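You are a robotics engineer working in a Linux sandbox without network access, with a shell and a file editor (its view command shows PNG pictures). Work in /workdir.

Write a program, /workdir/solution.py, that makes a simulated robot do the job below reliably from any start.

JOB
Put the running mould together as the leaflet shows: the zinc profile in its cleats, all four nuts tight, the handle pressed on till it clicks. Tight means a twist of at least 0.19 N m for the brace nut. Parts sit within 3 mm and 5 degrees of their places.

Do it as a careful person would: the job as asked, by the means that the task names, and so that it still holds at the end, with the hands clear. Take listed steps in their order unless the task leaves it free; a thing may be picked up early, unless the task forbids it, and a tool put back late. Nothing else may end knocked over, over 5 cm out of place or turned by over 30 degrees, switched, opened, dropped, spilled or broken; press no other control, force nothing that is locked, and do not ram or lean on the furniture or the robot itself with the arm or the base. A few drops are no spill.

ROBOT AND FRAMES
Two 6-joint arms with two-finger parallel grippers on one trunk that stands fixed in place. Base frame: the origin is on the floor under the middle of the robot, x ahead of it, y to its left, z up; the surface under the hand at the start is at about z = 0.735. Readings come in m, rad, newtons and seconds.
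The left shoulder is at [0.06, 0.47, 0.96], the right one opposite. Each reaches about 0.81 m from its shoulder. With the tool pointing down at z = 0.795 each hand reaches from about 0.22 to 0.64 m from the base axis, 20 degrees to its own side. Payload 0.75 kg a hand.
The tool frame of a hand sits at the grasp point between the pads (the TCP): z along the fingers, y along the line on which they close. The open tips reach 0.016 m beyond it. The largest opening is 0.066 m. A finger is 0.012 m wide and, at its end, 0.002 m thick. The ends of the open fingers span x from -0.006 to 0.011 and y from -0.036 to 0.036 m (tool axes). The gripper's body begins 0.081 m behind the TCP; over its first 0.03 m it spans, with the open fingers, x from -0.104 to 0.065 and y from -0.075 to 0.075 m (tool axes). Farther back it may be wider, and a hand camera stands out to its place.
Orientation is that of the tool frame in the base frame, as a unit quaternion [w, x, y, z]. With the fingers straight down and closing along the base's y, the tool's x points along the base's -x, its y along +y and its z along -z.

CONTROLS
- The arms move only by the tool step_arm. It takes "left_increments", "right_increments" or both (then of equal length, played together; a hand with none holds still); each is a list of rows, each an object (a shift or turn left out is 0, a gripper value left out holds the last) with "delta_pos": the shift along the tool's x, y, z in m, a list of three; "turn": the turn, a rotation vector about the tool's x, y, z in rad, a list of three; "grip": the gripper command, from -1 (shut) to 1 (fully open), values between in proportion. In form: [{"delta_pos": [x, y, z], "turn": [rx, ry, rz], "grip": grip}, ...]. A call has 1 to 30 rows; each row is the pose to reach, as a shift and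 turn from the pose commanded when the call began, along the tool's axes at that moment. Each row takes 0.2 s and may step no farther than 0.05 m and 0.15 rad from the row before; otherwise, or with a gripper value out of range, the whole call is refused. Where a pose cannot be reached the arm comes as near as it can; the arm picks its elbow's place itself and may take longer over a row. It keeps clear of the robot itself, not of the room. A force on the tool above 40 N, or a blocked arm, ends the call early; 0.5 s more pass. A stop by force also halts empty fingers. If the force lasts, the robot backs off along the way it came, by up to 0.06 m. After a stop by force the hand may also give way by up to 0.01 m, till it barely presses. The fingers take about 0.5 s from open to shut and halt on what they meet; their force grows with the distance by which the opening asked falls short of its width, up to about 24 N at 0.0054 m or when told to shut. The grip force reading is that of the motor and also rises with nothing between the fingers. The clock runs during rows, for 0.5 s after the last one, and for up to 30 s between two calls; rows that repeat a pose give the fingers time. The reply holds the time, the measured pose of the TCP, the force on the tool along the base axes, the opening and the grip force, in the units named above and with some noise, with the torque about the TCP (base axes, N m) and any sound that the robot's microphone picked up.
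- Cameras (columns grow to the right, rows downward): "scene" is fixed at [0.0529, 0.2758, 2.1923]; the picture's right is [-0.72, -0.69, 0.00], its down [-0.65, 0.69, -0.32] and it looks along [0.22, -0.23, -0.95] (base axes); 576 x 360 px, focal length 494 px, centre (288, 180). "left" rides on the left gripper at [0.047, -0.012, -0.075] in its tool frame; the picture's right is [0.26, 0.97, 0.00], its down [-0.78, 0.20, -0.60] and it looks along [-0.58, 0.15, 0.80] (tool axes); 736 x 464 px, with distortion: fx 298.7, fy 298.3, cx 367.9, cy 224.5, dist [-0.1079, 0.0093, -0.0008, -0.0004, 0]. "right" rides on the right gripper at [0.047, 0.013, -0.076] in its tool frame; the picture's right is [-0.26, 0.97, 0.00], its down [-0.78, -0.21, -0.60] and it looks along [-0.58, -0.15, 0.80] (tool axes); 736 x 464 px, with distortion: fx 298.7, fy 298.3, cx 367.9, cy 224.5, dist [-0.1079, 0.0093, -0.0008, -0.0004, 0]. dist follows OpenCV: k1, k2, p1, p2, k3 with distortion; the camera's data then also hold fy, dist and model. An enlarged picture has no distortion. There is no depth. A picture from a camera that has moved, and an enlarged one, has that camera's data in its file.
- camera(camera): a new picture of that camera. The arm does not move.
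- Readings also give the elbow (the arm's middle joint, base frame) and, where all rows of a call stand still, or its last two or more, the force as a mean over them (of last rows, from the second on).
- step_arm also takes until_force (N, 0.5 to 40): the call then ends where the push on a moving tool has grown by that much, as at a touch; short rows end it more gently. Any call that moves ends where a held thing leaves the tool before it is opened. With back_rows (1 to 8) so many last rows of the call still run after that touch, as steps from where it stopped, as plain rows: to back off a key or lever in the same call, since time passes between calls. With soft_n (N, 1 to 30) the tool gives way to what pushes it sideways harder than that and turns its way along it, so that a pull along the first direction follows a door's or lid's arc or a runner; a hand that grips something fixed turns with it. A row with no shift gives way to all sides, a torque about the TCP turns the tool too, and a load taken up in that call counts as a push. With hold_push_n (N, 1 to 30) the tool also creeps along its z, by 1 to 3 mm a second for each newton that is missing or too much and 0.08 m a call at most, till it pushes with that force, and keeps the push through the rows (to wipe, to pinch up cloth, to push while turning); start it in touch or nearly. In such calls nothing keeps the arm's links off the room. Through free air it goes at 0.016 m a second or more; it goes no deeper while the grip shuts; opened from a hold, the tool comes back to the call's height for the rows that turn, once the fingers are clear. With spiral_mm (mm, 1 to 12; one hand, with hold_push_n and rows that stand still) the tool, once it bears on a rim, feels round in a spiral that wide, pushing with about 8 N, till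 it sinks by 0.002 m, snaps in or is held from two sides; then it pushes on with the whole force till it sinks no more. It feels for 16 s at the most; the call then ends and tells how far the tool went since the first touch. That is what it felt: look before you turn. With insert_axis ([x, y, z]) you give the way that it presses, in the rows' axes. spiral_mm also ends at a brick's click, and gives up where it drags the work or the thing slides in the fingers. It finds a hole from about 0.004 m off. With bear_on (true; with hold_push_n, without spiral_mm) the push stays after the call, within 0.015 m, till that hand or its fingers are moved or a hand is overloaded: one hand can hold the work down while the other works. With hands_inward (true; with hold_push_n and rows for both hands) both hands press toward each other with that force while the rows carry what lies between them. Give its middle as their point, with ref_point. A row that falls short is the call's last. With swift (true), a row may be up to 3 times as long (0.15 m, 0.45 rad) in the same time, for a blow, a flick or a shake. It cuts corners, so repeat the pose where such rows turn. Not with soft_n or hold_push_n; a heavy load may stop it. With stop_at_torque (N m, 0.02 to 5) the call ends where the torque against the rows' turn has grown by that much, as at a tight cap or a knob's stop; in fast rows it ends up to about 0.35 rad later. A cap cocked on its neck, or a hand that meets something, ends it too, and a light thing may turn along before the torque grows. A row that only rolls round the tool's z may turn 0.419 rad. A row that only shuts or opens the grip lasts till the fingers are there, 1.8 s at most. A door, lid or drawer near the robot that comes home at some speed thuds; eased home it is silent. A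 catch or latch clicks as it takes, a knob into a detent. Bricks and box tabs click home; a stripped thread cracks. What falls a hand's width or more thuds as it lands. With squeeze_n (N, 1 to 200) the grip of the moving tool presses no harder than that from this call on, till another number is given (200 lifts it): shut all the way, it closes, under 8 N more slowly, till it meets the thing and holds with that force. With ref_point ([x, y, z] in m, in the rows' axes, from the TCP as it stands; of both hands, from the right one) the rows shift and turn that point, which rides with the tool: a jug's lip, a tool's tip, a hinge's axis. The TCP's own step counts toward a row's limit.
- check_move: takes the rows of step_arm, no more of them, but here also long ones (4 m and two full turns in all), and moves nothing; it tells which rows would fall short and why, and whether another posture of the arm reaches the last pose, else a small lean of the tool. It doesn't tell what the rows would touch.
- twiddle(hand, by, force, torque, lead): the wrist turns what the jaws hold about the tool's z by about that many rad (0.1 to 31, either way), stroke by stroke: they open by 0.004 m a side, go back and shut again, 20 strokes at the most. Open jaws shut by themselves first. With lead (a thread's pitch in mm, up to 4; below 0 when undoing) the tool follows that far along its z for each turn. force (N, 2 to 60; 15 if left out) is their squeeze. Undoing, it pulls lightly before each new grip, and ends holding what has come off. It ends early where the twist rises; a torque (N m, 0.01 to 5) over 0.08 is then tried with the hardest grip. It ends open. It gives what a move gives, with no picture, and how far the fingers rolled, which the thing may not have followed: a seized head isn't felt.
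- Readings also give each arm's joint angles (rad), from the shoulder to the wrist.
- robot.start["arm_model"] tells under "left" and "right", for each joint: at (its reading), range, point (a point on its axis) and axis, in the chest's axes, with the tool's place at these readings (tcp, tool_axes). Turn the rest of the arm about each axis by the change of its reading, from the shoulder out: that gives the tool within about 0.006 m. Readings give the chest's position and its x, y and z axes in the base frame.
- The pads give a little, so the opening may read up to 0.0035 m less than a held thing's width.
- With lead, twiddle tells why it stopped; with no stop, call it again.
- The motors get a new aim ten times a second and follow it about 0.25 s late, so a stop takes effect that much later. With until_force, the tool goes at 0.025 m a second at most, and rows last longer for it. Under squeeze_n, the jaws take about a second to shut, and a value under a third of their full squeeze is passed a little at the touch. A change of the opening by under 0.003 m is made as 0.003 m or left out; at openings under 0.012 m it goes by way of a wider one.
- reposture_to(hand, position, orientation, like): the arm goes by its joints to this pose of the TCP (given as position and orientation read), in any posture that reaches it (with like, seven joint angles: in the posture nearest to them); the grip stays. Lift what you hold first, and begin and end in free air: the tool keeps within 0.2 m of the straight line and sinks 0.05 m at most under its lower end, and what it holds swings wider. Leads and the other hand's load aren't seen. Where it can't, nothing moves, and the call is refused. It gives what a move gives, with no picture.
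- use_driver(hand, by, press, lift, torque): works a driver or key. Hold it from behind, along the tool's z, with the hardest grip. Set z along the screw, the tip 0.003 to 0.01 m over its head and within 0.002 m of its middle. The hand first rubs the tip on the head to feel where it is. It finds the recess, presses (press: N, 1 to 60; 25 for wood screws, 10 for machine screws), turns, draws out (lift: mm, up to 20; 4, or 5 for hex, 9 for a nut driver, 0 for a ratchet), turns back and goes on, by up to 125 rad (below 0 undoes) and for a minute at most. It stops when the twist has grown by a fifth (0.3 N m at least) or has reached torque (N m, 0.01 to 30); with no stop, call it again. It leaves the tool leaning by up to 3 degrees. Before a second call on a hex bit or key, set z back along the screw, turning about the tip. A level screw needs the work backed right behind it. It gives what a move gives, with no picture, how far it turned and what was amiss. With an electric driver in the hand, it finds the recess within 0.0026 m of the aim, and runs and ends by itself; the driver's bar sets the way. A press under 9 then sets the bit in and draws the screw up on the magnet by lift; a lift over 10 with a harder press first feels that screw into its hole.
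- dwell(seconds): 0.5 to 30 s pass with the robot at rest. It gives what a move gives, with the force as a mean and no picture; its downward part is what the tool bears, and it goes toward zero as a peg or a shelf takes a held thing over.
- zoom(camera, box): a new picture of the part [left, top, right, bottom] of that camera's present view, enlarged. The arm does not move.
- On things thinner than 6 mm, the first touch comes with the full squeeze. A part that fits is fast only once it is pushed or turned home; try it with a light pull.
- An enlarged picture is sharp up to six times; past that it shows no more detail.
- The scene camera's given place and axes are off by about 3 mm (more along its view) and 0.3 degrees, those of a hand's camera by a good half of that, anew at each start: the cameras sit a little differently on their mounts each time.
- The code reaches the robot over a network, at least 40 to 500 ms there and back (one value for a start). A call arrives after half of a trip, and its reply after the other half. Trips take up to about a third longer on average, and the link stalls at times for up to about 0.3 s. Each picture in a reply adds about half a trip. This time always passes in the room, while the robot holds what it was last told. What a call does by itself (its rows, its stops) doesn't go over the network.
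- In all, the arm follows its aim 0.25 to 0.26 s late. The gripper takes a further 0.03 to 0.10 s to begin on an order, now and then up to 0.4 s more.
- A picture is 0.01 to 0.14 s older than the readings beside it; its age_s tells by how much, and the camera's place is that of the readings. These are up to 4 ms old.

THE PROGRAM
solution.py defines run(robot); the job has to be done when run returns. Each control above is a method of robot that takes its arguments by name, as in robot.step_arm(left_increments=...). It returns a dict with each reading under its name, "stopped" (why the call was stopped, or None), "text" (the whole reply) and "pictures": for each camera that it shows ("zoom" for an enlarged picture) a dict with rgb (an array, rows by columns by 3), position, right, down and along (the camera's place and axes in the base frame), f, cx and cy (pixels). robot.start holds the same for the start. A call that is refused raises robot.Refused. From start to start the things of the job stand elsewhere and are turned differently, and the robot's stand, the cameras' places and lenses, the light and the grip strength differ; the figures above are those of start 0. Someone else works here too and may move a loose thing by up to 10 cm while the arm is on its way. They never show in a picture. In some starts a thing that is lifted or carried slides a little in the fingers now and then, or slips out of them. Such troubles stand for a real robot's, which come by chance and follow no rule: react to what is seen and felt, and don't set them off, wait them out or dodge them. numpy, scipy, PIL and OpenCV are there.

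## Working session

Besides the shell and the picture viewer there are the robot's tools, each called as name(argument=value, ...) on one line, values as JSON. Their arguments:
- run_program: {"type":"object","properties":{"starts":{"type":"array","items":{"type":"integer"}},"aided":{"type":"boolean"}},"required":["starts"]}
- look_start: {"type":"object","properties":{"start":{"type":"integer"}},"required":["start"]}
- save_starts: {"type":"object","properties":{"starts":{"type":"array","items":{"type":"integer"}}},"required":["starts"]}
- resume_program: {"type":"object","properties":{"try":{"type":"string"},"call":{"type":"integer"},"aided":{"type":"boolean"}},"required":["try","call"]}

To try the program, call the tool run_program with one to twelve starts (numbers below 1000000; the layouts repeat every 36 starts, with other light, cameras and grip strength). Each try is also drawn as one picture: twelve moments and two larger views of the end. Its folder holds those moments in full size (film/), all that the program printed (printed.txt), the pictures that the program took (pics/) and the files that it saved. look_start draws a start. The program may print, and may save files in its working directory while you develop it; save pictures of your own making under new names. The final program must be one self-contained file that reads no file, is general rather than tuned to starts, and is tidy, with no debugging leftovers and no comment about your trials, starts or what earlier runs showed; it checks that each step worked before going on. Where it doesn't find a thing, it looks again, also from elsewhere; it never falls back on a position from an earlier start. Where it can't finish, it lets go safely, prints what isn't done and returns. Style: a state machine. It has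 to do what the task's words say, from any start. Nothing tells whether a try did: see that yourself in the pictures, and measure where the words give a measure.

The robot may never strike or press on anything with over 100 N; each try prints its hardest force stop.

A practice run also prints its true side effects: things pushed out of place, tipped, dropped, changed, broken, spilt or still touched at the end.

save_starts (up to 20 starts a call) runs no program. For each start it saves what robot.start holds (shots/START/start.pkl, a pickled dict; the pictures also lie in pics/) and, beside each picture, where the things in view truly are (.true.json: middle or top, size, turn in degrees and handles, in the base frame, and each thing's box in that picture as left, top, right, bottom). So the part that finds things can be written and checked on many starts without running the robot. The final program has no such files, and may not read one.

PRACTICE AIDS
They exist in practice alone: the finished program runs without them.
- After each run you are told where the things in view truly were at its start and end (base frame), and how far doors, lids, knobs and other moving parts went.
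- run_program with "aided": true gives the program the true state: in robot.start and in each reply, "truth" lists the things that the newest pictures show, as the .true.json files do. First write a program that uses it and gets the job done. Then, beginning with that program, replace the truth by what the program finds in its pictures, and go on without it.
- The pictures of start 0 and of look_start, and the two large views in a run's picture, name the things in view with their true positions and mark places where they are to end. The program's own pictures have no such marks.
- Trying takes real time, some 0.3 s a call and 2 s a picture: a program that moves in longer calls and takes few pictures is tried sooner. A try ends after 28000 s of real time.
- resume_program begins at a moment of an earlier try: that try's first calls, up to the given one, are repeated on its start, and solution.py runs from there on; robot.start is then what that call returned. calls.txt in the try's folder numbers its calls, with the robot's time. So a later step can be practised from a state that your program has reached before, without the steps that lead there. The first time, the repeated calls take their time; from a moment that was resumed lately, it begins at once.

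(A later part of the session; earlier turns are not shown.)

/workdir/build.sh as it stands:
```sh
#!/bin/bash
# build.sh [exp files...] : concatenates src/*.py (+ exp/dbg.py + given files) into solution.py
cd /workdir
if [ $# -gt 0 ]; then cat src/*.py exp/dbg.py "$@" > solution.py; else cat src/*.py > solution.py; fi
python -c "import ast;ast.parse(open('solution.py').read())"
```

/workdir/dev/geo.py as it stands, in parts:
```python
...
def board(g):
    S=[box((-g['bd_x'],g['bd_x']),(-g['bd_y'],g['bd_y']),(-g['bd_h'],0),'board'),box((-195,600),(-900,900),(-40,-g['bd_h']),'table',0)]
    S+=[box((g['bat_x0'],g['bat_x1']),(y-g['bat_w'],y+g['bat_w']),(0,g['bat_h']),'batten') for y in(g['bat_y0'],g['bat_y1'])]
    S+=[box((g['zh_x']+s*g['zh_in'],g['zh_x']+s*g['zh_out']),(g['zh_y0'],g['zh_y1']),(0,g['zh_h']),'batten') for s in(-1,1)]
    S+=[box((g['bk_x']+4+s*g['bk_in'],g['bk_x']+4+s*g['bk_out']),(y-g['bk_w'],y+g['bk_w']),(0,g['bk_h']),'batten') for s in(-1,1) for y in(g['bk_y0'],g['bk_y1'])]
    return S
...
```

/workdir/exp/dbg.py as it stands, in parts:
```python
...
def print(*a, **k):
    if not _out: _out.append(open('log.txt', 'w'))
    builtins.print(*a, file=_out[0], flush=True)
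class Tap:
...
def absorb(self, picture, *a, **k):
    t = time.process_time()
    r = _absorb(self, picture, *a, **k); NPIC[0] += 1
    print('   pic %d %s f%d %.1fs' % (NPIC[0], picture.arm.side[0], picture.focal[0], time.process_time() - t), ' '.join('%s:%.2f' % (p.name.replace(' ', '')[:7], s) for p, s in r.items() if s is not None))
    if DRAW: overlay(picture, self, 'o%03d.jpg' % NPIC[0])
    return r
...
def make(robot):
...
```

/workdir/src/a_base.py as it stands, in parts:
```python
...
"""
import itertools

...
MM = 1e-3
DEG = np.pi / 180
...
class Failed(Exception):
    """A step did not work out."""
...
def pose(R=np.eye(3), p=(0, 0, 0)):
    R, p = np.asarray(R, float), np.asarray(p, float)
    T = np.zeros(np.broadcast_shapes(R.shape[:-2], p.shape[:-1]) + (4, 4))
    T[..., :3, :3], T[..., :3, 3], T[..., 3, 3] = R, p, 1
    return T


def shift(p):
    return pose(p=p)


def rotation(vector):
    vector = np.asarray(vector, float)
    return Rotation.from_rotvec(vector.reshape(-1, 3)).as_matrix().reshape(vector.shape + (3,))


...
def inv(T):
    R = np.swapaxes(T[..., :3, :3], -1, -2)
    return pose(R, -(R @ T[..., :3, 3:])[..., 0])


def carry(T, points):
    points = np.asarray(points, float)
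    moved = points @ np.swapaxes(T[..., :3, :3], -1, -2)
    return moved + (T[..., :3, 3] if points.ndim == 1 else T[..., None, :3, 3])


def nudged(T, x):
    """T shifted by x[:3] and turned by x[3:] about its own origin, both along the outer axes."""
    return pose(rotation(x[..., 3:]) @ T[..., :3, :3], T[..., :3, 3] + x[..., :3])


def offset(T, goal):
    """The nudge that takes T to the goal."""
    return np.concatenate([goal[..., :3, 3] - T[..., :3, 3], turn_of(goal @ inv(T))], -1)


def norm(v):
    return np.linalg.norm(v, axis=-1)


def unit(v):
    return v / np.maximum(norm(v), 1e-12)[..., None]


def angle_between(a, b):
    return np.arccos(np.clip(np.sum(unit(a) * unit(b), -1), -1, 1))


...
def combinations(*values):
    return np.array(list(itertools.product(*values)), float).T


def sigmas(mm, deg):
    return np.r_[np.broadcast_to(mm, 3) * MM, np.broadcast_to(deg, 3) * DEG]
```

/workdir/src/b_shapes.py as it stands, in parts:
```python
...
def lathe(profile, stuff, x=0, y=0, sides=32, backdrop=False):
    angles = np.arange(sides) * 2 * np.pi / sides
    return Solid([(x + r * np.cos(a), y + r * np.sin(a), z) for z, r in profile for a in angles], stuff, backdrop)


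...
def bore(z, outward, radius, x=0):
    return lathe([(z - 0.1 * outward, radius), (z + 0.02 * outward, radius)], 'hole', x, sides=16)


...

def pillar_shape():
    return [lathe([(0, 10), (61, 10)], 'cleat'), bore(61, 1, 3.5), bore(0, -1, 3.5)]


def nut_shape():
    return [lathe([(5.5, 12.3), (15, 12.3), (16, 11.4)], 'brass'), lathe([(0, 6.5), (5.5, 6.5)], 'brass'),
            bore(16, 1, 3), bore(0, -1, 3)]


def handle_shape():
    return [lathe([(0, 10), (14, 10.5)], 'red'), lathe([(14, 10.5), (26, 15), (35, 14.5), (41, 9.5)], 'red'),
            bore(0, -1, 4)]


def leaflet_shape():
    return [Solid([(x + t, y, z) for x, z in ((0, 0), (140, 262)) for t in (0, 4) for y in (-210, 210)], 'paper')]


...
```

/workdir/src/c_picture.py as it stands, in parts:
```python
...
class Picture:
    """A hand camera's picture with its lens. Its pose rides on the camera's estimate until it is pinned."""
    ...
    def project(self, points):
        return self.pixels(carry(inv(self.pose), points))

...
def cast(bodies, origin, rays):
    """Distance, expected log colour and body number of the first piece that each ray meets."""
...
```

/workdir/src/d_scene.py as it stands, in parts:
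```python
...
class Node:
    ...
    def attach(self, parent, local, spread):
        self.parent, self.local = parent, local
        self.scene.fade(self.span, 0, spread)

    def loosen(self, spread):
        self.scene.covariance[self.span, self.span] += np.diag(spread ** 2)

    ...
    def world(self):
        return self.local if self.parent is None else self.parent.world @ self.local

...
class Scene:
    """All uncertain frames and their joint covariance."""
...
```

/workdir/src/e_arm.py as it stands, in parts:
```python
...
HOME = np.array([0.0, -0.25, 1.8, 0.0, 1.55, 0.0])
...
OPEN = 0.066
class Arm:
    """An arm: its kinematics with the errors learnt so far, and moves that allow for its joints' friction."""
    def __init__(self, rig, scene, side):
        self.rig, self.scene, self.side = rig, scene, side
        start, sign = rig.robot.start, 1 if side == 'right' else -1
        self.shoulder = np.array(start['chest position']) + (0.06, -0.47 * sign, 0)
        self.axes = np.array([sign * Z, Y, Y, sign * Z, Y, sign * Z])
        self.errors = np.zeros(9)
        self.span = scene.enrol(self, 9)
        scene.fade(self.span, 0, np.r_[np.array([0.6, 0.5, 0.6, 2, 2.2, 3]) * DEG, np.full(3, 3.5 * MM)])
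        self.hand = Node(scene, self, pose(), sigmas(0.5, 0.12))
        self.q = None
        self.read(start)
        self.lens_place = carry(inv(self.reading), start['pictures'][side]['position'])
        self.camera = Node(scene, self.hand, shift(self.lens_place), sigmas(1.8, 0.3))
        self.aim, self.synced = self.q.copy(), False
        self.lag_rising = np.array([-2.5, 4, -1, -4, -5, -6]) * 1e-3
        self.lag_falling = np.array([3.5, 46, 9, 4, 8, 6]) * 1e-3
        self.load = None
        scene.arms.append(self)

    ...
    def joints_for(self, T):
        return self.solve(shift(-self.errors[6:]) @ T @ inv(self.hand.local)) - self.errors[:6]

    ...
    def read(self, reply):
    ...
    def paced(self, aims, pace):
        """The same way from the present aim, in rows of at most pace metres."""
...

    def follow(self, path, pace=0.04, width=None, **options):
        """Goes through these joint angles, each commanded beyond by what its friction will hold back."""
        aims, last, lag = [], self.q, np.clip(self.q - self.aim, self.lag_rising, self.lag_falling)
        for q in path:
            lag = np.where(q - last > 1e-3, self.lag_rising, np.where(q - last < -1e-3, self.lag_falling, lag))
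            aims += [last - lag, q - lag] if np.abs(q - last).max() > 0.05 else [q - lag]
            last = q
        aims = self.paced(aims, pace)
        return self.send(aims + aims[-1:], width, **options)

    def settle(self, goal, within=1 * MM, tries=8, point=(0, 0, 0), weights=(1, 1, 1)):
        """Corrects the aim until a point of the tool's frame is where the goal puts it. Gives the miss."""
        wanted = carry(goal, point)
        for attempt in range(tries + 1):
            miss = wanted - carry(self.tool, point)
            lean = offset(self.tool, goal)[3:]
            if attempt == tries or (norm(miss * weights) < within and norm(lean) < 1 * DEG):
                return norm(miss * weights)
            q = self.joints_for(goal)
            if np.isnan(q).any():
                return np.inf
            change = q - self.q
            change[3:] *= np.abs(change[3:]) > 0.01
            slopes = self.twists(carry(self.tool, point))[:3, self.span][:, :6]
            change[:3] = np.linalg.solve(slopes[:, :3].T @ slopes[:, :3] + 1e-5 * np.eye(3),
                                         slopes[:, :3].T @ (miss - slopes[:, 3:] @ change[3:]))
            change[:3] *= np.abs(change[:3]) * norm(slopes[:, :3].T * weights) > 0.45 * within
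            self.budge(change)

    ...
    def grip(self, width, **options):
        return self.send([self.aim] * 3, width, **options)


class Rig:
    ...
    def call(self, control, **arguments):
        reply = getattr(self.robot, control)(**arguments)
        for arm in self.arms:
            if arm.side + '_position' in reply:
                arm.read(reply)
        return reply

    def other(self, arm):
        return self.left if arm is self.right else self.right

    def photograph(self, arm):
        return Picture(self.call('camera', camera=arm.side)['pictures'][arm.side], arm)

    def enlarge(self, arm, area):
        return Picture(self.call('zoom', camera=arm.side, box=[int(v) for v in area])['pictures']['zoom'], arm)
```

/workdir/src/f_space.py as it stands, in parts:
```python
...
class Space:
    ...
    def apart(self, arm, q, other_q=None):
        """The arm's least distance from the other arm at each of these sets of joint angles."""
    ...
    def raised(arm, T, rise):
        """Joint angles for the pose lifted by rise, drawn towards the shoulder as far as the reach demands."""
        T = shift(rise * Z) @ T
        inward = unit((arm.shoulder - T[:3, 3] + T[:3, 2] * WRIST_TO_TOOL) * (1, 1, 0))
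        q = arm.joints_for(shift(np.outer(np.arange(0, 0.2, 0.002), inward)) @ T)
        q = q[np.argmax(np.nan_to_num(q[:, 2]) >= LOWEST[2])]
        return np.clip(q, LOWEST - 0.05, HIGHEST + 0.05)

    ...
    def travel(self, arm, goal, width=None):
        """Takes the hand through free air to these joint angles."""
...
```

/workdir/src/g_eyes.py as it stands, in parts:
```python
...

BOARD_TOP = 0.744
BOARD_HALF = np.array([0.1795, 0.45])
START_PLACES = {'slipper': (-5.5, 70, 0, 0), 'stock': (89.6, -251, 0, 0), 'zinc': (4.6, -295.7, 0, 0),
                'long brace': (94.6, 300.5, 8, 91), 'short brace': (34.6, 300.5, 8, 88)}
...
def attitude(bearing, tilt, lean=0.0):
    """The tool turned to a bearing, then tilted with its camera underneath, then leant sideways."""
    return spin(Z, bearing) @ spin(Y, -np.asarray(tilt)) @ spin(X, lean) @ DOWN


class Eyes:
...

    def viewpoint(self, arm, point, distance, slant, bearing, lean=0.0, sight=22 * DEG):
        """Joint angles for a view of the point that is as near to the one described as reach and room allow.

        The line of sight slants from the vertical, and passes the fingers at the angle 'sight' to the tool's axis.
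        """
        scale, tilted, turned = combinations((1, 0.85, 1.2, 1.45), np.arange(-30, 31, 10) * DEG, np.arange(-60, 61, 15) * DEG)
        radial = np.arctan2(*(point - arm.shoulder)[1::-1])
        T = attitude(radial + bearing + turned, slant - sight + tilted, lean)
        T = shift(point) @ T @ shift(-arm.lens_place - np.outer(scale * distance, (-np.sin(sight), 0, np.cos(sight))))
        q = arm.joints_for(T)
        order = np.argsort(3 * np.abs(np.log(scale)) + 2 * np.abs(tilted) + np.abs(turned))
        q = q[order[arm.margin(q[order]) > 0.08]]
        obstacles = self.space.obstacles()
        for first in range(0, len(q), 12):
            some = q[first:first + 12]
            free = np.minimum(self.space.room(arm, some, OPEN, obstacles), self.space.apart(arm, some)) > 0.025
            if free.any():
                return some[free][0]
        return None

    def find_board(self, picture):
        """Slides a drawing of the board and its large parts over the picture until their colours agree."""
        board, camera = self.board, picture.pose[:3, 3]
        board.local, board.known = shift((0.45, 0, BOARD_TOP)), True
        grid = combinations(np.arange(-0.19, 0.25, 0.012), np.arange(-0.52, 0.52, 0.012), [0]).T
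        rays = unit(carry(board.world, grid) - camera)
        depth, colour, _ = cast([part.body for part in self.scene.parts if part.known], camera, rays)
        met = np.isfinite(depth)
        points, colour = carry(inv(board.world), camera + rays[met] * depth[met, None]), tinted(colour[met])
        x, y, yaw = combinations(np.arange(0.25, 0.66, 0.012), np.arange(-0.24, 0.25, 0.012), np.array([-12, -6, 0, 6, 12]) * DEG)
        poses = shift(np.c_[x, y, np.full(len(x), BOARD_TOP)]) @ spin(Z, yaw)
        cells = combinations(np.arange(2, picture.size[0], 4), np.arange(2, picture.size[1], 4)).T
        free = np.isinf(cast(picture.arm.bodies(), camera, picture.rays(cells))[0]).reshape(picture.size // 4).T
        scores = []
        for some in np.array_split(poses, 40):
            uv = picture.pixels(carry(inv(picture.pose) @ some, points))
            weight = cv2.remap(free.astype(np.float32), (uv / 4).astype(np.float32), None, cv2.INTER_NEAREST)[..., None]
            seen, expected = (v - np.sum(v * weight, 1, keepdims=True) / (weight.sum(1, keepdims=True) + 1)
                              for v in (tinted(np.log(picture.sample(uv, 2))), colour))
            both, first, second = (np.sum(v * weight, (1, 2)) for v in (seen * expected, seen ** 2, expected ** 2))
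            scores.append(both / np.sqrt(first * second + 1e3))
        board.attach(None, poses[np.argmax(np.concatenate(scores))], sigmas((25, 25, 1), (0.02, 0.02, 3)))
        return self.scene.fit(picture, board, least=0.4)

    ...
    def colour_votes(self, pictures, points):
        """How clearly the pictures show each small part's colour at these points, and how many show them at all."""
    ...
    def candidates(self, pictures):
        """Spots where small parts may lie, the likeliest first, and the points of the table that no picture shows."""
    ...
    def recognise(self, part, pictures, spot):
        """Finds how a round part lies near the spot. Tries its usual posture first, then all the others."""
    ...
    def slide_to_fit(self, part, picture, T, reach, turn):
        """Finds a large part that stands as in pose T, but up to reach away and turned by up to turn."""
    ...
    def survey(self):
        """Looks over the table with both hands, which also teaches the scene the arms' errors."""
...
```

```bash
cd /workdir && python - <<'E'
import re
p='src/b_shapes.py'; s=open(p).read()
a=s.index('def pillar_shape'); b=s.index('def leaflet_shape')
s=s[:a]+'''def pillar_shape():
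    return [lathe([(0, 11), (60.9, 11)], 'cleat'), bore(60.9, 1, 3.65), bore(0, -1, 3.65)]


def nut_shape():
    return [lathe([(5, 12.75), (16, 12.75)], 'brass'), lathe([(0, 7.9), (5, 7.9)], 'brass'),
            bore(16, 1, 3.35), bore(0, -1, 3.35)]


def handle_shape():
    return [lathe([(0, 10.85), (14, 10.85)], 'red'), lathe([(14, 10.85), (25.2, 15.35), (35.1, 15.35), (41, 10.9)], 'red'),
            bore(0, -1, 4.1)]


'''+s[b:]
open(p,'w').write(s)
E
python t.py 2>&1 | cut -c1-150
```

```text
012_start3 leaflet True [230.26   0.6   -9.  ] -3.651557383250465 [(array([ 0.32, -0.  ,  0.12]), -94.0)] [np.float64(0.713777280918153), np.float64(0
  cand 0.7266228199005127 unseen 2650
 n:0.94(2) h:0.91(1) n:0.87(1) p:0.93(2) n:0.91(1) n:0.89(4) p:0.91(4) h:0.71(21) h:0.66(21) p:0.61 X p:0.47(24) n:0.54 X n:0.43 X n:0.38 X p:0.88 X n
    nut 1 2 0.89 0.3s [-0.2   0.05 -0.44] tilt 0.8 0
    handle 2 0.94 2.0s [-0.73 -0.01 -0.29] tilt 80.3 81
    nut 2 2 0.90 0.3s [-0.65 -0.03 -1.5 ] tilt 1.0 0
    pillar 1 2 0.98 0.3s [0.05 0.46 0.57] tilt 0.3 0
    nut 3 2 0.94 0.3s [0.01 0.56 0.03] tilt 1.4 0
    nut 4 2 0.81 4.0s [1.13 0.03 0.15] tilt 44.1 42
    pillar 2 2 0.99 0.3s [0.23 0.55 0.44] tilt 0.0 0
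012_start5 leaflet True [232.34  66.76  -8.99] 5.303899538427917 [(array([0.32, 0.08, 0.12]), -85.0)] [np.float64(0.7870370370370371), np.float64(0.74
  cand 0.7076773643493652 unseen 2767
 n:0.79(1) p:0.94(2) h:0.89(4) n:0.79(2) n:0.83(3) p:0.76(3) n:0.62(4) h:0.87(16) h:0.43 X p:0.52(22) n:0.48(24) p:0.81 X p:0.30 X h:0.17(20) p:0.80 X
    nut 1 2 0.90 0.3s [-0.9   0.35 -0.99] tilt 1.9 0
    pillar 1 2 0.99 0.3s [0.32 0.51 0.22] tilt 0.2 0
    handle 2 0.98 2.1s [-0.58 -0.55  0.97] tilt 80.6 81
    nut 2 2 0.90 0.3s [0.16 0.04 0.22] tilt 2.1 0
    nut 3 2 0.84 4.2s [ 0.91  0.18 -0.46] tilt 57.3 55
    pillar 2 2 0.98 0.3s [ 0.46  0.68 -0.02] tilt 0.1 0
    nut 4 2 0.00 1.7s [-12.95 -18.46   1.77] tilt 15.0 0
    nut 4 2 0.00 2.0s [  7.   -16.99   6.39] tilt 105.0 0
012_start16 leaflet True [233.68  22.76  -8.99] -2.3743230434309264 [(array([0.32, 0.02, 0.12]), -92.0)] [np.float64(0.8880592216200048), np.float64(0
  cand 0.7782113552093506 unseen 2586
 h:0.92(4) n:0.79(2) n:0.87(1) p:0.89(7) p:0.89(7) n:0.23(1) h:0.93(16) p:0.50 X n:0.85(3) p:0.70 X h:0.66 X n:0.44 X n:0.37 X n:0.40 X n:0.37 X p:0.9
    handle 2 0.99 1.8s [-0.8   0.15 -0.48] tilt 81.3 81
    nut 1 2 0.95 0.3s [-1.1  -0.43 -0.27] tilt 2.2 0
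    nut 2 2 0.91 0.3s [ 0.29  0.42 -0.64] tilt 1.6 0
    pillar 1 4 0.97 0.4s [0.04 0.17 0.28] tilt 0.1 0
    pillar 2 2 0.99 0.3s [ 0.26 -0.09  0.04] tilt 0.3 0
    nut 3 2 0.90 0.4s [ 0.08  0.53 -0.57] tilt 1.3 0
    nut 4 2 0.92 3.6s [-0.87 -0.99  0.7 ] tilt 49.4 49
012_start28 leaflet True [261.73  48.32  -8.99] -10.526457421258703 [(array([0.35, 0.03, 0.12]), -101.0)] [np.float64(0.7016166054867933), np.float64(
  cand 0.7098331451416016 unseen 2137
 h:0.88(4) p:0.92(1) n:0.82(3) p:0.92(0) n:0.87(1) n:0.82(2) h:0.88(18) n:0.87(4) p:0.89 X n:0.62 X p:0.78 X n:0.53 X n:0.62 X p:0.45 X n:0.43(22) n:0
    handle 2 0.98 2.0s [-0.43  0.33 -0.31] tilt 81.1 81
    pillar 1 2 0.87 4.0s [-0.18  1.12  0.58] tilt 90.3 90
    nut 1 2 0.93 0.3s [ 0.63  0.2  -0.57] tilt 3.6 0
    pillar 2 2 0.99 0.3s [0.27 0.87 0.32] tilt 0.1 0
    nut 2 2 0.86 0.3s [-0.64 -0.09 -1.43] tilt 1.5 0
    nut 3 2 0.89 0.3s [ 0.06  0.45 -0.38] tilt 1.8 0
    nut 4 2 0.79 0.3s [ 0.34  0.35 -2.05] tilt 3.2 0
012_start32 leaflet True [236.37 -77.03  -8.99] 2.6065760022264013 [(array([ 0.33, -0.07,  0.12]), -87.0)] [np.float64(0.7495513786649456), np.float64
  cand 0.7638158798217773 unseen 2530
 n:0.83(1) h:0.89(1) n:0.91(1) p:0.89(1) p:0.89(1) n:0.66(1) n:0.85(6) p:0.89 X h:0.77(20) h:0.65(21) h:0.45(22) n:0.52 X n:0.49 X p:0.43 X n:0.45 X n
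    nut 1 2 0.90 0.3s [-0.65 -0.26 -0.94] tilt 1.3 0
    handle 2 0.96 2.0s [-1.26 -0.3  -0.39] tilt 79.9 81
    nut 2 2 0.95 0.3s [ 0.13  0.54 -0.35] tilt 1.6 0
    pillar 1 2 0.80 3.9s [-0.89  0.8   1.06] tilt 90.2 90
    pillar 2 2 0.98 0.3s [0.04 0.06 0.16] tilt 0.2 0
    nut 3 2 0.94 0.3s [ 0.11  0.22 -0.05] tilt 2.1 0
    nut 4 2 0.85 4.2s [ 0.08 -0.81  0.96] tilt 88.8 90
012_start35 leaflet True [263.21  26.67  -8.99] -10.96038868627027 [(array([0.35, 0.01, 0.12]), -101.0)] [np.float64(1.0), np.float64(0.625), np.float
  cand 0.9269897937774658 unseen 1973
 h:0.89(2) n:0.93(8) n:0.86(4) n:0.79(0) p:0.71(4) p:0.87(2) h:0.60(25) n:0.67(2) h:0.69(20) p:0.54 X p:0.64 X h:0.43 X h:0.38(23) n:0.36 X p:0.18 X n
    handle 2 0.95 1.8s [ 0.17 -0.12 -0.13] tilt 80.6 81
    nut 1 2 0.63 4.2s [3.35 1.74 0.95] tilt 88.1 90
    nut 2 2 0.88 0.3s [-0.64  0.22 -0.91] tilt 3.1 0
    nut 3 2 0.92 0.3s [-0.65 -0.08 -0.44] tilt 1.4 0
    pillar 1 2 0.99 0.3s [-0.17  0.55  0.54] tilt 0.1 0
    pillar 2 2 1.00 0.3s [ 0.36  0.39 -0.18] tilt 0.1 0
    nut 4 2 0.91 0.4s [ 0.09  0.43 -0.43] tilt 1.9 0
```

```bash
cd /workdir && python - <<'E'
p='src/e_arm.py'; s=open(p).read()
a=s.index('    def follow'); b=s.index('    def settle')
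s=s[:a]+'''    def follow(self, path, pace=0.04, width=None, **options):
        """Goes through these joint angles, each commanded beyond by what its friction will hold back."""
        aims, last, resting = [], self.q, self.q
        lag = np.clip(self.q - self.aim, self.lag_rising, self.lag_falling)
        for q in path:
            moving = np.abs(q - resting) > 8e-4
            before, lag = lag, np.where(moving, np.where(q > resting, self.lag_rising, self.lag_falling), lag)
            aims += [last - lag, q - lag] if np.abs(lag - before).max() > 0.01 else [q - lag]
            last, resting = q, np.where(moving, q, resting)
        aims = self.paced(aims, pace)
        return self.send(aims + aims[-1:], width, **options)

    def glide(self, goal, pace=0.01, width=None, **options):
        """Takes the tool along a straight line to the goal."""
        whole = offset(self.tool, goal)
        count = int(np.ceil(norm(whole[:3]) / pace + 1e-6))
        path = self.joints_for(nudged(self.tool, np.outer(np.arange(1, count + 1) / count, whole)))
        if self.margin(path[-1]) < -0.1 or np.isnan(path).any():
            raise Failed('out of the %s hand\\'s reach' % self.side)
        return self.follow(path, 2 * pace, width, **options)

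'''+s[b:]
s=s.replace("""        self.aim, self.synced = self.q.copy(), False
""","""        self.view = Picture(start['pictures'][side], self)
        self.aim, self.synced = self.q.copy(), False
""")
s=s.replace('''    def enlarge(self, arm, area):
        return Picture(self.call('zoom', camera=arm.side, box=[int(v) for v in area])['pictures']['zoom'], arm)
''','''    def enlarge(self, arm, point, radius):
        """An enlarged picture of what lies within the radius of the point."""
        view = arm.view
        half = view.size * np.clip(radius * view.focal[1] / norm(point - arm.camera.place) / view.size[1], 0.085, 0.49)
        middle = np.clip(view.project(point), half, view.size - half)
        area = np.r_[middle - half, middle + half].astype(int).tolist()
        return Picture(self.call('zoom', camera=arm.side, box=area)['pictures']['zoom'], arm)
''')
open(p,'w').write(s)

p='src/g_eyes.py'; s=open(p).read()
a=s.index('    def viewpoint'); b=s.index('    def find_board')
s=s[:a]+'''    def viewpoint(self, arm, point, distance, slant, bearing, lean=0.0, clear=None):
        """Joint angles for a view of the point that is as near to the one described as reach and room allow.

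        The line of sight slants from the vertical. Nothing may block it up to the distance 'clear' from the point.
        """
        scale, tilted, turned = combinations((1, 0.85, 1.2, 1.45), np.arange(-30, 31, 10) * DEG, np.arange(-90, 91, 15) * DEG)
        radial = np.arctan2(*(point - arm.shoulder)[1::-1])
        T = attitude(radial + bearing + turned, slant - SIGHT + tilted, lean)
        T = shift(point) @ T @ shift(-arm.lens_place - np.outer(scale * distance, (-np.sin(SIGHT), 0, np.cos(SIGHT))))
        q = arm.joints_for(T)
        usable = arm.margin(q) > 0.08
        if clear is not None:
            ways = unit(carry(T, arm.lens_place) - point)
            bodies = self.space.obstacles() + self.rig.other(arm).bodies()
            for start in point + 0.008 * np.array([X, -X, Y, -Y]):
                usable &= [np.isinf(cast(bodies, start + clear * way, way[None])[0][0]) if ok else False
                           for way, ok in zip(ways, usable)]
        order = np.argsort(3 * np.abs(np.log(scale)) + 2 * np.abs(tilted) + np.abs(turned))
        q, obstacles = q[order[usable[order]]], self.space.obstacles()
        for first in range(0, len(q), 12):
            some = q[first:first + 12]
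            free = np.minimum(self.space.room(arm, some, OPEN, obstacles), self.space.apart(arm, some)) > 0.025
            if free.any():
                return some[free][0]
        return None

    def look(self, arm, point=None, radius=0.03):
        """Fits the scene to a new picture, enlarged if a point is given. Gives the share of edge found for each part."""
        return self.scene.absorb(self.rig.photograph(arm) if point is None else self.rig.enlarge(arm, point, radius))

'''+s[b:]
s=s.replace("BOARD_TOP = 0.744\n","BOARD_TOP = 0.744\nSIGHT = 22 * DEG  # a line of sight at this angle to the tool's axis passes beside the fingertips\n")
open(p,'w').write(s)
E
cat > src/h_plans.py <<'E'


# ---------------------------------------------------------------- grasps and plans

# For each kind of part: its width between the pads, and the points that they may close on, the best first.
HOLDS = {'slipper': (50, [(55, 0, 12), (-55, 0, 12), (70, 0, 12), (-70, 0, 12)]),
         'stock': (18, [(0, -64, 68), (0, -76, 68)]),
         'zinc': (2, [(0, 52, 90)]),
         'brace': (22.4, [(0, 0, 5), (15, 0, 5), (-15, 0, 5)]),
         'pillar': (22, [(0, 0, 46), (0, 0, 15), (0, 0, 30.5)]),
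         'nut': (25.5, [(0, 0, 10.5)]),
         'handle': (30.7, [(0, 0, 30)])}
PADS = np.array([(2.5, 0, 9), (2.5, 0, 12.5)]) * MM
LEEWAY = 8 * MM
Plan = namedtuple('Plan', 'cost arm grasp goal')


def span(part):
    return HOLDS[part.kind][0] * MM


def grasps(part, steepest=np.pi):
    """Poses of the tool in the part's frame that close level, and the cost of each."""
    points, up = np.array(HOLDS[part.kind][1]) * MM, part.world[2, :3]
    if not part.round:
        bearings = np.array([90, -90] if part.kind in ('stock', 'zinc') else [0, 180]) * DEG
    elif abs(up[2]) > np.cos(10 * DEG):
        bearings = np.arange(0, 360, 15) * DEG
    else:
        bearings = np.arctan2(up[1], up[0]) + np.array([0, 180]) * DEG
    pitches = np.arange(-180, 180, 7.5) * DEG
    point, pad, bearing, pitch = combinations(range(len(points)), range(len(PADS)), bearings, pitches[np.abs(pitches) <= steepest])
    G = shift(points[point.astype(int)]) @ attitude(bearing, pitch) @ shift(-PADS[pad.astype(int)])
    downward = G[:, :3, 2] @ up < -0.2
    return G[downward], (0.1 * point + 0.15 * pad)[downward]


class Planner:
    """Chooses the arm, the grasp and the last pose for carrying a part."""

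    def __init__(self, rig, scene, space):
        self.rig, self.scene, self.space = rig, scene, space

    @staticmethod
    def strain(arm, T, rise):
        """The cost of working at these poses of the tool and up to rise above them; infinite beyond reach."""
        margin = np.minimum(arm.margin(arm.joints_for(T)), arm.margin(arm.joints_for(shift(rise * Z) @ T)))
        slant = angle_between(T[..., :3, 2], -Z)
        return np.where(margin > 0.02, 2 * np.maximum(0.25 - margin, 0) + slant + slant ** 2, np.inf)

    def squeeze(self, arm, T, width, obstacles):
        """The cost of the room that the hand has at these poses of the tool; infinite if there is too little."""
        room = self.space.room(arm, arm.joints_for(T), width, obstacles)
        return np.where(room > 1.2 * MM, 120 * np.maximum(5 * MM - room, 0), np.inf)

    def cheapest(self, cost, extra):
        """The index with the least sum of the cost and an extra cost, which is only worked out as far as needed."""
        order = np.argsort(cost, axis=None)[:min(np.isfinite(cost).sum(), 1200)]
        best = (np.inf, None)
        for first in range(0, len(order), 30):
            some = np.unravel_index(order[first:first + 30], cost.shape)
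            if cost[some][0] > best[0] - 0.05:
                break
            total = cost[some] + extra(*some)
            if total.min() < best[0]:
                best = (total.min(), tuple(index[total.argmin()] for index in some))
        return best

    def picks(self, arm, part, steepest=np.pi, ghosts=()):
        """The grasps by which the arm can pick the part up, and their costs."""
        G, cost = grasps(part, steepest)
        cost = cost + self.strain(arm, part.world @ G, 0.05)
        some = np.argsort(cost)[:min(np.isfinite(cost).sum(), 260)]
        G, cost = G[some], cost[some]
        cost += self.squeeze(arm, part.world @ G, min(span(part) + 2 * LEEWAY, OPEN), self.space.obstacles() + list(ghosts))
        return G[np.isfinite(cost)], cost[np.isfinite(cost)]

    def landing(self, arm, part, G, cost, goals, rise, dislike=0.0):
        """The best of the goals for the part, together with the best of the grasps."""
        T, obstacles = goals @ G[:, None], self.space.obstacles([part])
        total, index = self.cheapest(cost[:, None] + self.strain(arm, T, rise) + dislike,
                                     lambda *some: self.squeeze(arm, T[some], span(part) + 8 * MM, obstacles))
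        return index and Plan(total, arm, G[index[0]], goals[index[1]])

    def carriage(self, part, goals, rise, dislike=0.0, steepest=np.pi):
        """The best plan that takes the part to one of the goals in one go, or None."""
        plans = []
        for arm in self.rig.arms:
            G, cost = self.picks(arm, part, steepest)
            if len(G):
                plans.append(self.landing(arm, part, G, cost, goals, rise, dislike))
        return min(filter(None, plans), key=lambda plan: plan.cost, default=None)
E
cat > src/i_hands.py <<'E'


# ---------------------------------------------------------------- picking and placing

FLAT = sigmas((1, 1, 0.02), (0.01, 0.01, 0.6))


class Hands:
    """Picks parts up and puts them down, watching them all the way."""

    def __init__(self, rig, scene, space, eyes):
        self.rig, self.scene, self.space, self.eyes = rig, scene, space, eyes

    def hover(self, arm, T, rise, width=None):
        self.space.travel(arm, self.space.raised(arm, T, rise), width)

    def pick(self, part, plan):
        arm, grasp, width = plan.arm, plan.grasp, min(span(part) + 2 * LEEWAY + 4 * MM, OPEN)
        self.hover(arm, part.world @ grasp, 0.06, width)
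        part.loosen(FLAT)
        self.eyes.look(arm)
        for rise in (0.025, 0):
            arm.glide(shift((rise + 2 * MM) * Z) @ part.world @ grasp)
            if rise:
                self.eyes.look(arm)
            print('   pick miss', offset(arm.tool, shift(rise * Z) @ part.world @ grasp) / sigmas(1, 1))
            print('   settled', arm.settle(shift(rise * Z) @ part.world @ grasp, 1.5 * MM, 4) / MM)
        arm.grip(0)
        print('   width %.1f force %.1f' % (arm.width / MM, arm.squeeze))
        self.take(arm, part)
        arm.glide(shift(0.04 * Z) @ arm.tool)
        before = part.local
        self.eyes.look(arm)
        print('   in hand', offset(before, part.local) / sigmas(1, 1), 'vs plan', offset(inv(grasp), part.local) / sigmas(1, 1))

    def take(self, arm, part):
        """Ties the part to the hand, whose pads have centred and squared it."""
        local = inv(arm.tool) @ part.world
        across = local[:3, 2] if part.round else local[:3, 0 if part.kind in ('stock', 'zinc') else 1]
        squared = unit(across * (1, 0, 1) if part.round else across * Y)
        local = shift(PADS[0]) @ pose(rotation(np.cross(across, squared))) @ shift(-PADS[0]) @ local
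        nearest = carry(inv(local), PADS[0]) * (Z if part.round else (0, 1, 1) if part.kind in ('stock', 'zinc') else (1, 0, 1))
        part.attach(arm.hand, shift(-carry(local, nearest)[1] * Y) @ local, sigmas((1.5, 1, 1.5), (1, 2, 1)))
        arm.load = part

    def release(self, arm, base, spread, rise=0.06):
        part, arm.load = arm.load, None
        part.attach(base, inv(base.world) @ part.world, spread)
        arm.grip(span(part) + 10 * MM)
        arm.glide(shift(rise * Z) @ arm.tool)
E
sed -i 's/^import itertools/import itertools\nfrom collections import namedtuple/' src/a_base.py
cat >> exp/dbg.py <<'E'
import os, sys, copy
def truth_of(robot, name):
    return [t for t in robot.truth if t['name'] == name] if isinstance(robot.truth, list) else []
def checkpoint(tag, robot, *things):
    """state for resume_program"""
    rig = next(t for t in things if isinstance(t, Rig)); keep = rig.robot; rig.robot = None
    class P(pickle.Pickler):
        def persistent_id(s, o):
            if isinstance(o, type) and globals().get(o.__name__) is o and o.__module__ == Scene.__module__: return o.__name__
    for arm in rig.arms: arm.view.blurred = {}
    P(open('cp%d.pkl' % robot.n, 'wb')).dump(things); rig.robot = keep
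    print('CHECKPOINT', tag, robot.n)
def restore(robot, run, n):
    class U(pickle.Unpickler):
        def persistent_load(s, name): return globals()[name]
    things = U(open('/workdir/runs/%s/cp%d.pkl' % (run, n), 'rb')).load()
    next(t for t in things if isinstance(t, Rig)).robot = robot; robot.n = n
    return things
_send = Arm.send
MOVES = []
def send(self, aims, *a, **k):
    q0, a0 = self.q.copy(), self.aim.copy()
    r = _send(self, aims, *a, **k)
    MOVES.append(dict(side=self.side, q0=q0, a0=a0, aims=np.array(aims), q=self.q.copy(), load=self.load and self.load.name, t=r['time'], force=self.force, n=self.rig.robot.n))
    return r
Arm.send = send
E
cat > exp/e2.py <<'E'
RECORD = False
def run(robot):
    robot = Tap(robot)
    scene, rig, space, eyes = make(robot)
    P = {p.name: p for p in scene.parts}
    try:
        pics = eyes.survey()
        for pic in (pics[2], pics[11], pics[0]):
            if eyes.slide_to_fit(P['leaflet'], pic, shift(eyes.board.place + (.24, 0, -.009)), .12, 15 * DEG): break
        spots, unseen = eyes.candidates(pics)
        for kind, spot in spots:
            part = next((p for p in scene.parts if p.kind == kind and not p.known), None)
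            if part is None or eyes.colour_votes(pics, spot[None])[0][kind][0] < .1: continue
            arm = rig.left if spot[1] > 0 else rig.right
            space.travel(rig.other(arm), HOME)
            zs = []
            for slant, bearing in ((30, 35), (50, -25)):
                q = eyes.viewpoint(arm, spot, .22, slant * DEG, bearing * DEG, clear=.03)
                if q is None: continue
                space.travel(arm, q); eyes.look(arm)
                zs.append(rig.enlarge(arm, spot, .045).pin(eyes.board))
            print(part.name, len(zs), eyes.recognise(part, zs, spot), part.centre)
        for arm in rig.arms: space.travel(arm, HOME)
        checkpoint('surveyed', robot, scene, rig, space, eyes)
        planner, hands = Planner(rig, scene, space), Hands(rig, scene, space, eyes)
        sl = P['slipper']
        goal = shift((-.04, .08, 0)) @ sl.world
        plan = planner.carriage(sl, goal[None], .03); print(plan)
        hands.pick(sl, plan); arm = plan.arm
        hands.hover(arm, goal @ inv(sl.local), .03); eyes.look(arm)
        arm.glide(shift(-.003 * Z) @ goal @ inv(sl.local)); print(offset(sl.world, goal) / sigmas(1, 1))
        hands.release(arm, eyes.board, sigmas((2, 2, 1), 1)); eyes.look(arm)
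        space.travel(arm, HOME)
        checkpoint('moved', robot, scene, rig, space, eyes)
    finally:
        pickle.dump(MOVES, open('moves.pkl', 'wb'))
E
./build.sh exp/e2.py
```

```text
(no output)
```

run_program(starts=[0], aided=true)

```text
start 0: the program ran to its end; ended at 236 s after 110 calls; force stops 0; side effects: none; picture: runs/013_start0/film.png
truly, at the start (base frame, m): stock middle [0.486, -0.36, 0.797], turned -90.0 degrees; zinc profile middle [0.406, -0.335, 0.795], turned -90.0 degrees; pillar middle [0.566, 0.154, 0.774], turned 8.0 degrees; long brace middle [0.495, 0.26, 0.757], turned -89.0 degrees; pillar middle [0.286, 0.266, 0.774], turned -19.0 degrees; short brace middle [0.435, 0.26, 0.757], turned -92.0 degrees; brace nut middle [0.335, 0.403, 0.752], turned 45.0 degrees; brace nut middle [0.435, 0.391, 0.752], turned -119.0 degrees; brace nut middle [0.491, -0.201, 0.752], turned -119.0 degrees; brace nut middle [0.231, -0.48, 0.752], turned 125.0 degrees; red handle middle [0.358, -0.35, 0.758], turned 2.0 degrees; slipper middle [0.395, 0.03, 0.797], turned -90.0 degrees; running mould work board middle [0.4, -0.04, 0.749], turned -90.0 degrees; leaflet middle [0.742, -0.078, 0.868], turned -93.0 degrees
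truly, at the end (base frame, m): stock middle [0.486, -0.36, 0.797], turned -90.0 degrees; zinc profile middle [0.406, -0.335, 0.795], turned -90.0 degrees; pillar middle [0.566, 0.154, 0.774], turned 8.0 degrees; long brace middle [0.495, 0.26, 0.757], turned -89.0 degrees; pillar middle [0.286, 0.266, 0.774], turned -19.0 degrees; short brace middle [0.435, 0.26, 0.757], turned -92.0 degrees; brace nut middle [0.335, 0.403, 0.752], turned 45.0 degrees; brace nut middle [0.435, 0.391, 0.752], turned -119.0 degrees; brace nut middle [0.491, -0.201, 0.752], turned -119.0 degrees; brace nut middle [0.231, -0.48, 0.752], turned 125.0 degrees; red handle middle [0.358, -0.35, 0.758], turned 2.0 degrees
```

```bash
cd /workdir && grep -v '^   pic' runs/013_start0/log.txt | tail -40; tail -8 runs/013_start0/log.txt | grep pic; cat runs/013_start0/printed.txt | tail; ls runs/013_start0
```

```text
nut 1 2 0.9076923076923077 [ 0.49 -0.21  0.75]
handle 2 0.9653846153846154 [ 0.35 -0.35  0.76]
pillar 1 2 0.9969509781589481 [0.57 0.15 0.77]
nut 2 2 0.9380265242601553 [0.44 0.39 0.75]
pillar 2 2 0.855160910021479 [0.29 0.26 0.77]
nut 3 2 0.8185488960825601 [ 0.22 -0.48  0.75]
nut 4 2 0.8648826032479602 [0.34 0.4  0.75]
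CHECKPOINT surveyed 91
Plan(cost=np.float64(0.9692909140906107), arm=<<run_path>.Arm object at 0x7fb0d3ebe3c0>, grasp=array([[ 0.99, -0.  , -0.13, -0.06],
       [-0.  , -1.  ,  0.  ,  0.  ],
       [-0.13,  0.  , -0.99,  0.02],
       [ 0.  ,  0.  ,  0.  ,  1.  ]]), goal=array([[ 1.  ,  0.01, -0.  ,  0.35],
       [-0.01,  1.  ,  0.  ,  0.11],
       [ 0.  , -0.  ,  1.  ,  0.74],
       [ 0.  ,  0.  ,  0.  ,  1.  ]]))
   settled 0.6925808735603651
   settled 0.9280081611859776
   width 49.8 force 24.3
   in hand [-0.08  0.05  0.04 -0.06  0.16 -0.06] vs plan [ 0.24  0.05 -1.35 -0.06 -0.03 -0.06]
[-0.18 -1.06  0.41  0.23 -0.12 -0.16]
CHECKPOINT moved 110
   pic 34 l f298 0.2s board:1.00 slipper:0.81
   pic 35 l f298 0.1s slipper:0.86 pillar2:1.00
   pic 36 l f298 0.2s board:1.00 slipper:0.85 pillar2:1.00
calls.txt
cp110.pkl
cp91.pkl
film
film.png
log.txt
moves.pkl
o001.jpg
o002.jpg
o003.jpg
o004.jpg
o005.jpg
o006.jpg
o007.jpg
o008.jpg
o009.jpg
o010.jpg
o011.jpg
o012.jpg
o013.jpg
o014.jpg
o015.jpg
o016.jpg
o017.jpg
o018.jpg
o019.jpg
o020.jpg
o021.jpg
o022.jpg
o023.jpg
o024.jpg
o025.jpg
o026.jpg
o027.jpg
o028.jpg
o029.jpg
o030.jpg
o031.jpg
o032.jpg
o033.jpg
o034.jpg
o035.jpg
o036.jpg
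pics
printed.txt
solution.py
```

View /workdir/runs/013_start0/film.png

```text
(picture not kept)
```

```bash
cd /workdir && grep 'pick miss' runs/013_start0/log.txt; cat >> src/i_hands.py <<'E'

    def post_spotter(self, arm, point):
        """Sends the other hand to where its camera sees the point from the side."""
        other = self.rig.other(arm)
        q = self.eyes.viewpoint(other, point, 0.3, 65 * DEG, 0, clear=0.025)
        if q is not None:
            self.space.travel(other, q)
        return q is not None

    def insert(self, arm, base, seat, lead, key, radius, within=0.6 * MM, stop=0.0):
        """Lowers the held part onto its seat, which it first meets 'lead' above it."""
        part, other = arm.load, self.rig.other(arm)

        def tool_for(height):
            return shift(height * Z) @ base.world @ seat @ inv(part.local)

        def miss():
            return (carry(part.world, key) - carry(base.world @ seat, key))

        def watch(tag):
            point = carry(base.world @ seat, key) + lead * Z
            self.eyes.look(arm)
            a = miss()
            if spotted:
                self.eyes.look(other, point, radius)
            print('  ', tag, 'own', a / MM, 'both', miss() / MM, 'turn', offset(base.world @ seat, part.world)[3:] / DEG, 'force', arm.force)

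        self.hover(arm, tool_for(lead), 0.03)
        spotted = self.post_spotter(arm, carry(base.world @ seat, key) + lead * Z)
        if spotted:
            self.eyes.look(other)
        watch('hover')
        for attempt in range(6):
            arm.glide(tool_for(lead + 4 * MM))
            part.loosen(sigmas(0.3, 0.3))
            watch('near')
            print('   settled', arm.settle(tool_for(lead + 3 * MM), within, 8, carry(part.local, key), (1, 1, 0.3)) / MM, self.rig.robot.n)
            arm.glide(tool_for(lead - 6 * MM), 0.005)
            base.loosen(FLAT)
            part.loosen(sigmas(0.5, 0.5))
            watch('enter')
            if miss()[2] < lead - 2.5 * MM:
                break
            arm.glide(shift(0.01 * Z) @ arm.tool)
        else:
            raise Failed('no entry')
        for _ in range(3):
            arm.glide(tool_for(stop - 3 * MM))
            base.loosen(FLAT)
            part.loosen(sigmas(0.5, 0.5))
            watch('down')
            if miss()[2] < stop + 1 * MM:
                break
        self.release(arm, base, sigmas((1, 1, 3 + stop / MM), 1))
        base.loosen(FLAT)
        watch('free')
        self.space.travel(other, HOME)
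E
cat > exp/e3.py <<'E'
RECORD = False
def run(robot):
    robot = Tap(robot)
    scene, rig, space, eyes = restore(robot, '013_start0', 110)
    P = {p.name: p for p in scene.parts}
    planner, hands = Planner(rig, scene, space), Hands(rig, scene, space, eyes)
    sl, st = P['slipper'], P['stock']
    def step(part, base, seats, lead, key, radius, **k):
        print('=====', part.name)
        plan = planner.carriage(part, base.world @ seats, lead + .02); print(plan.cost, plan.arm.side, angle_between(plan.grasp[:3, 2], -Z) / DEG)
        hands.pick(part, plan)
        hands.insert(plan.arm, base, inv(base.world) @ plan.goal, lead, np.array(key) * MM, radius, **k)
        space.travel(plan.arm, HOME)
        checkpoint(part.name, robot, scene, rig, space, eyes)
    try:
        step(st, sl, pose()[None], .023, (0, 0, 0), .07)
        step(P['zinc'], st, shift(np.array([[-10.6, -100, 5]]) * MM), .079, (0, 0, 0), .09)
    finally:
        pickle.dump(MOVES, open('moves.pkl', 'wb'))
E
./build.sh exp/e3.py
```

```text
   pick miss [ 1.3   0.59 -0.78  0.33  0.03  0.18]
   pick miss [-1.13 -0.3  -1.81  0.06  0.08 -0.12]
```

resume_program(try="013_start0", call=110, aided=true)

```text
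start 0: the program ran to its end; ended at 374 s after 77 calls; force stops 0; side effects: none; picture: runs/014_start0/film.png
truly, at the start (base frame, m): stock middle [0.486, -0.36, 0.797], turned -90.0 degrees; zinc profile middle [0.406, -0.335, 0.795], turned -90.0 degrees; pillar middle [0.566, 0.154, 0.774], turned 8.0 degrees; long brace middle [0.495, 0.26, 0.757], turned -89.0 degrees; pillar middle [0.286, 0.266, 0.774], turned -19.0 degrees; short brace middle [0.435, 0.26, 0.757], turned -92.0 degrees; brace nut middle [0.335, 0.403, 0.752], turned 45.0 degrees; brace nut middle [0.435, 0.391, 0.752], turned -119.0 degrees; brace nut middle [0.491, -0.201, 0.752], turned -119.0 degrees; brace nut middle [0.231, -0.48, 0.752], turned 125.0 degrees; red handle middle [0.358, -0.35, 0.758], turned 2.0 degrees; slipper middle [0.395, 0.03, 0.797], turned -90.0 degrees; running mould work board middle [0.4, -0.04, 0.749], turned -90.0 degrees; leaflet middle [0.742, -0.078, 0.868], turned -93.0 degrees
truly, at the end (base frame, m): stock middle [0.321, 0.049, 0.768], turned -92.0 degrees; zinc profile middle [0.417, 0.026, 0.762], turned -96.0 degrees; pillar middle [0.566, 0.154, 0.774], turned 8.0 degrees; long brace middle [0.495, 0.26, 0.757], turned -89.0 degrees; pillar middle [0.286, 0.266, 0.774], turned -19.0 degrees; short brace middle [0.435, 0.26, 0.757], turned -92.0 degrees; brace nut middle [0.335, 0.403, 0.752], turned 45.0 degrees; brace nut middle [0.435, 0.391, 0.752], turned -119.0 degrees; brace nut middle [0.491, -0.201, 0.752], turned -119.0 degrees; brace nut middle [0.231, -0.48, 0.752], turned 125.0 degrees; red handle middle [0.358, -0.35, 0.758], turned 2.0 degrees
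```

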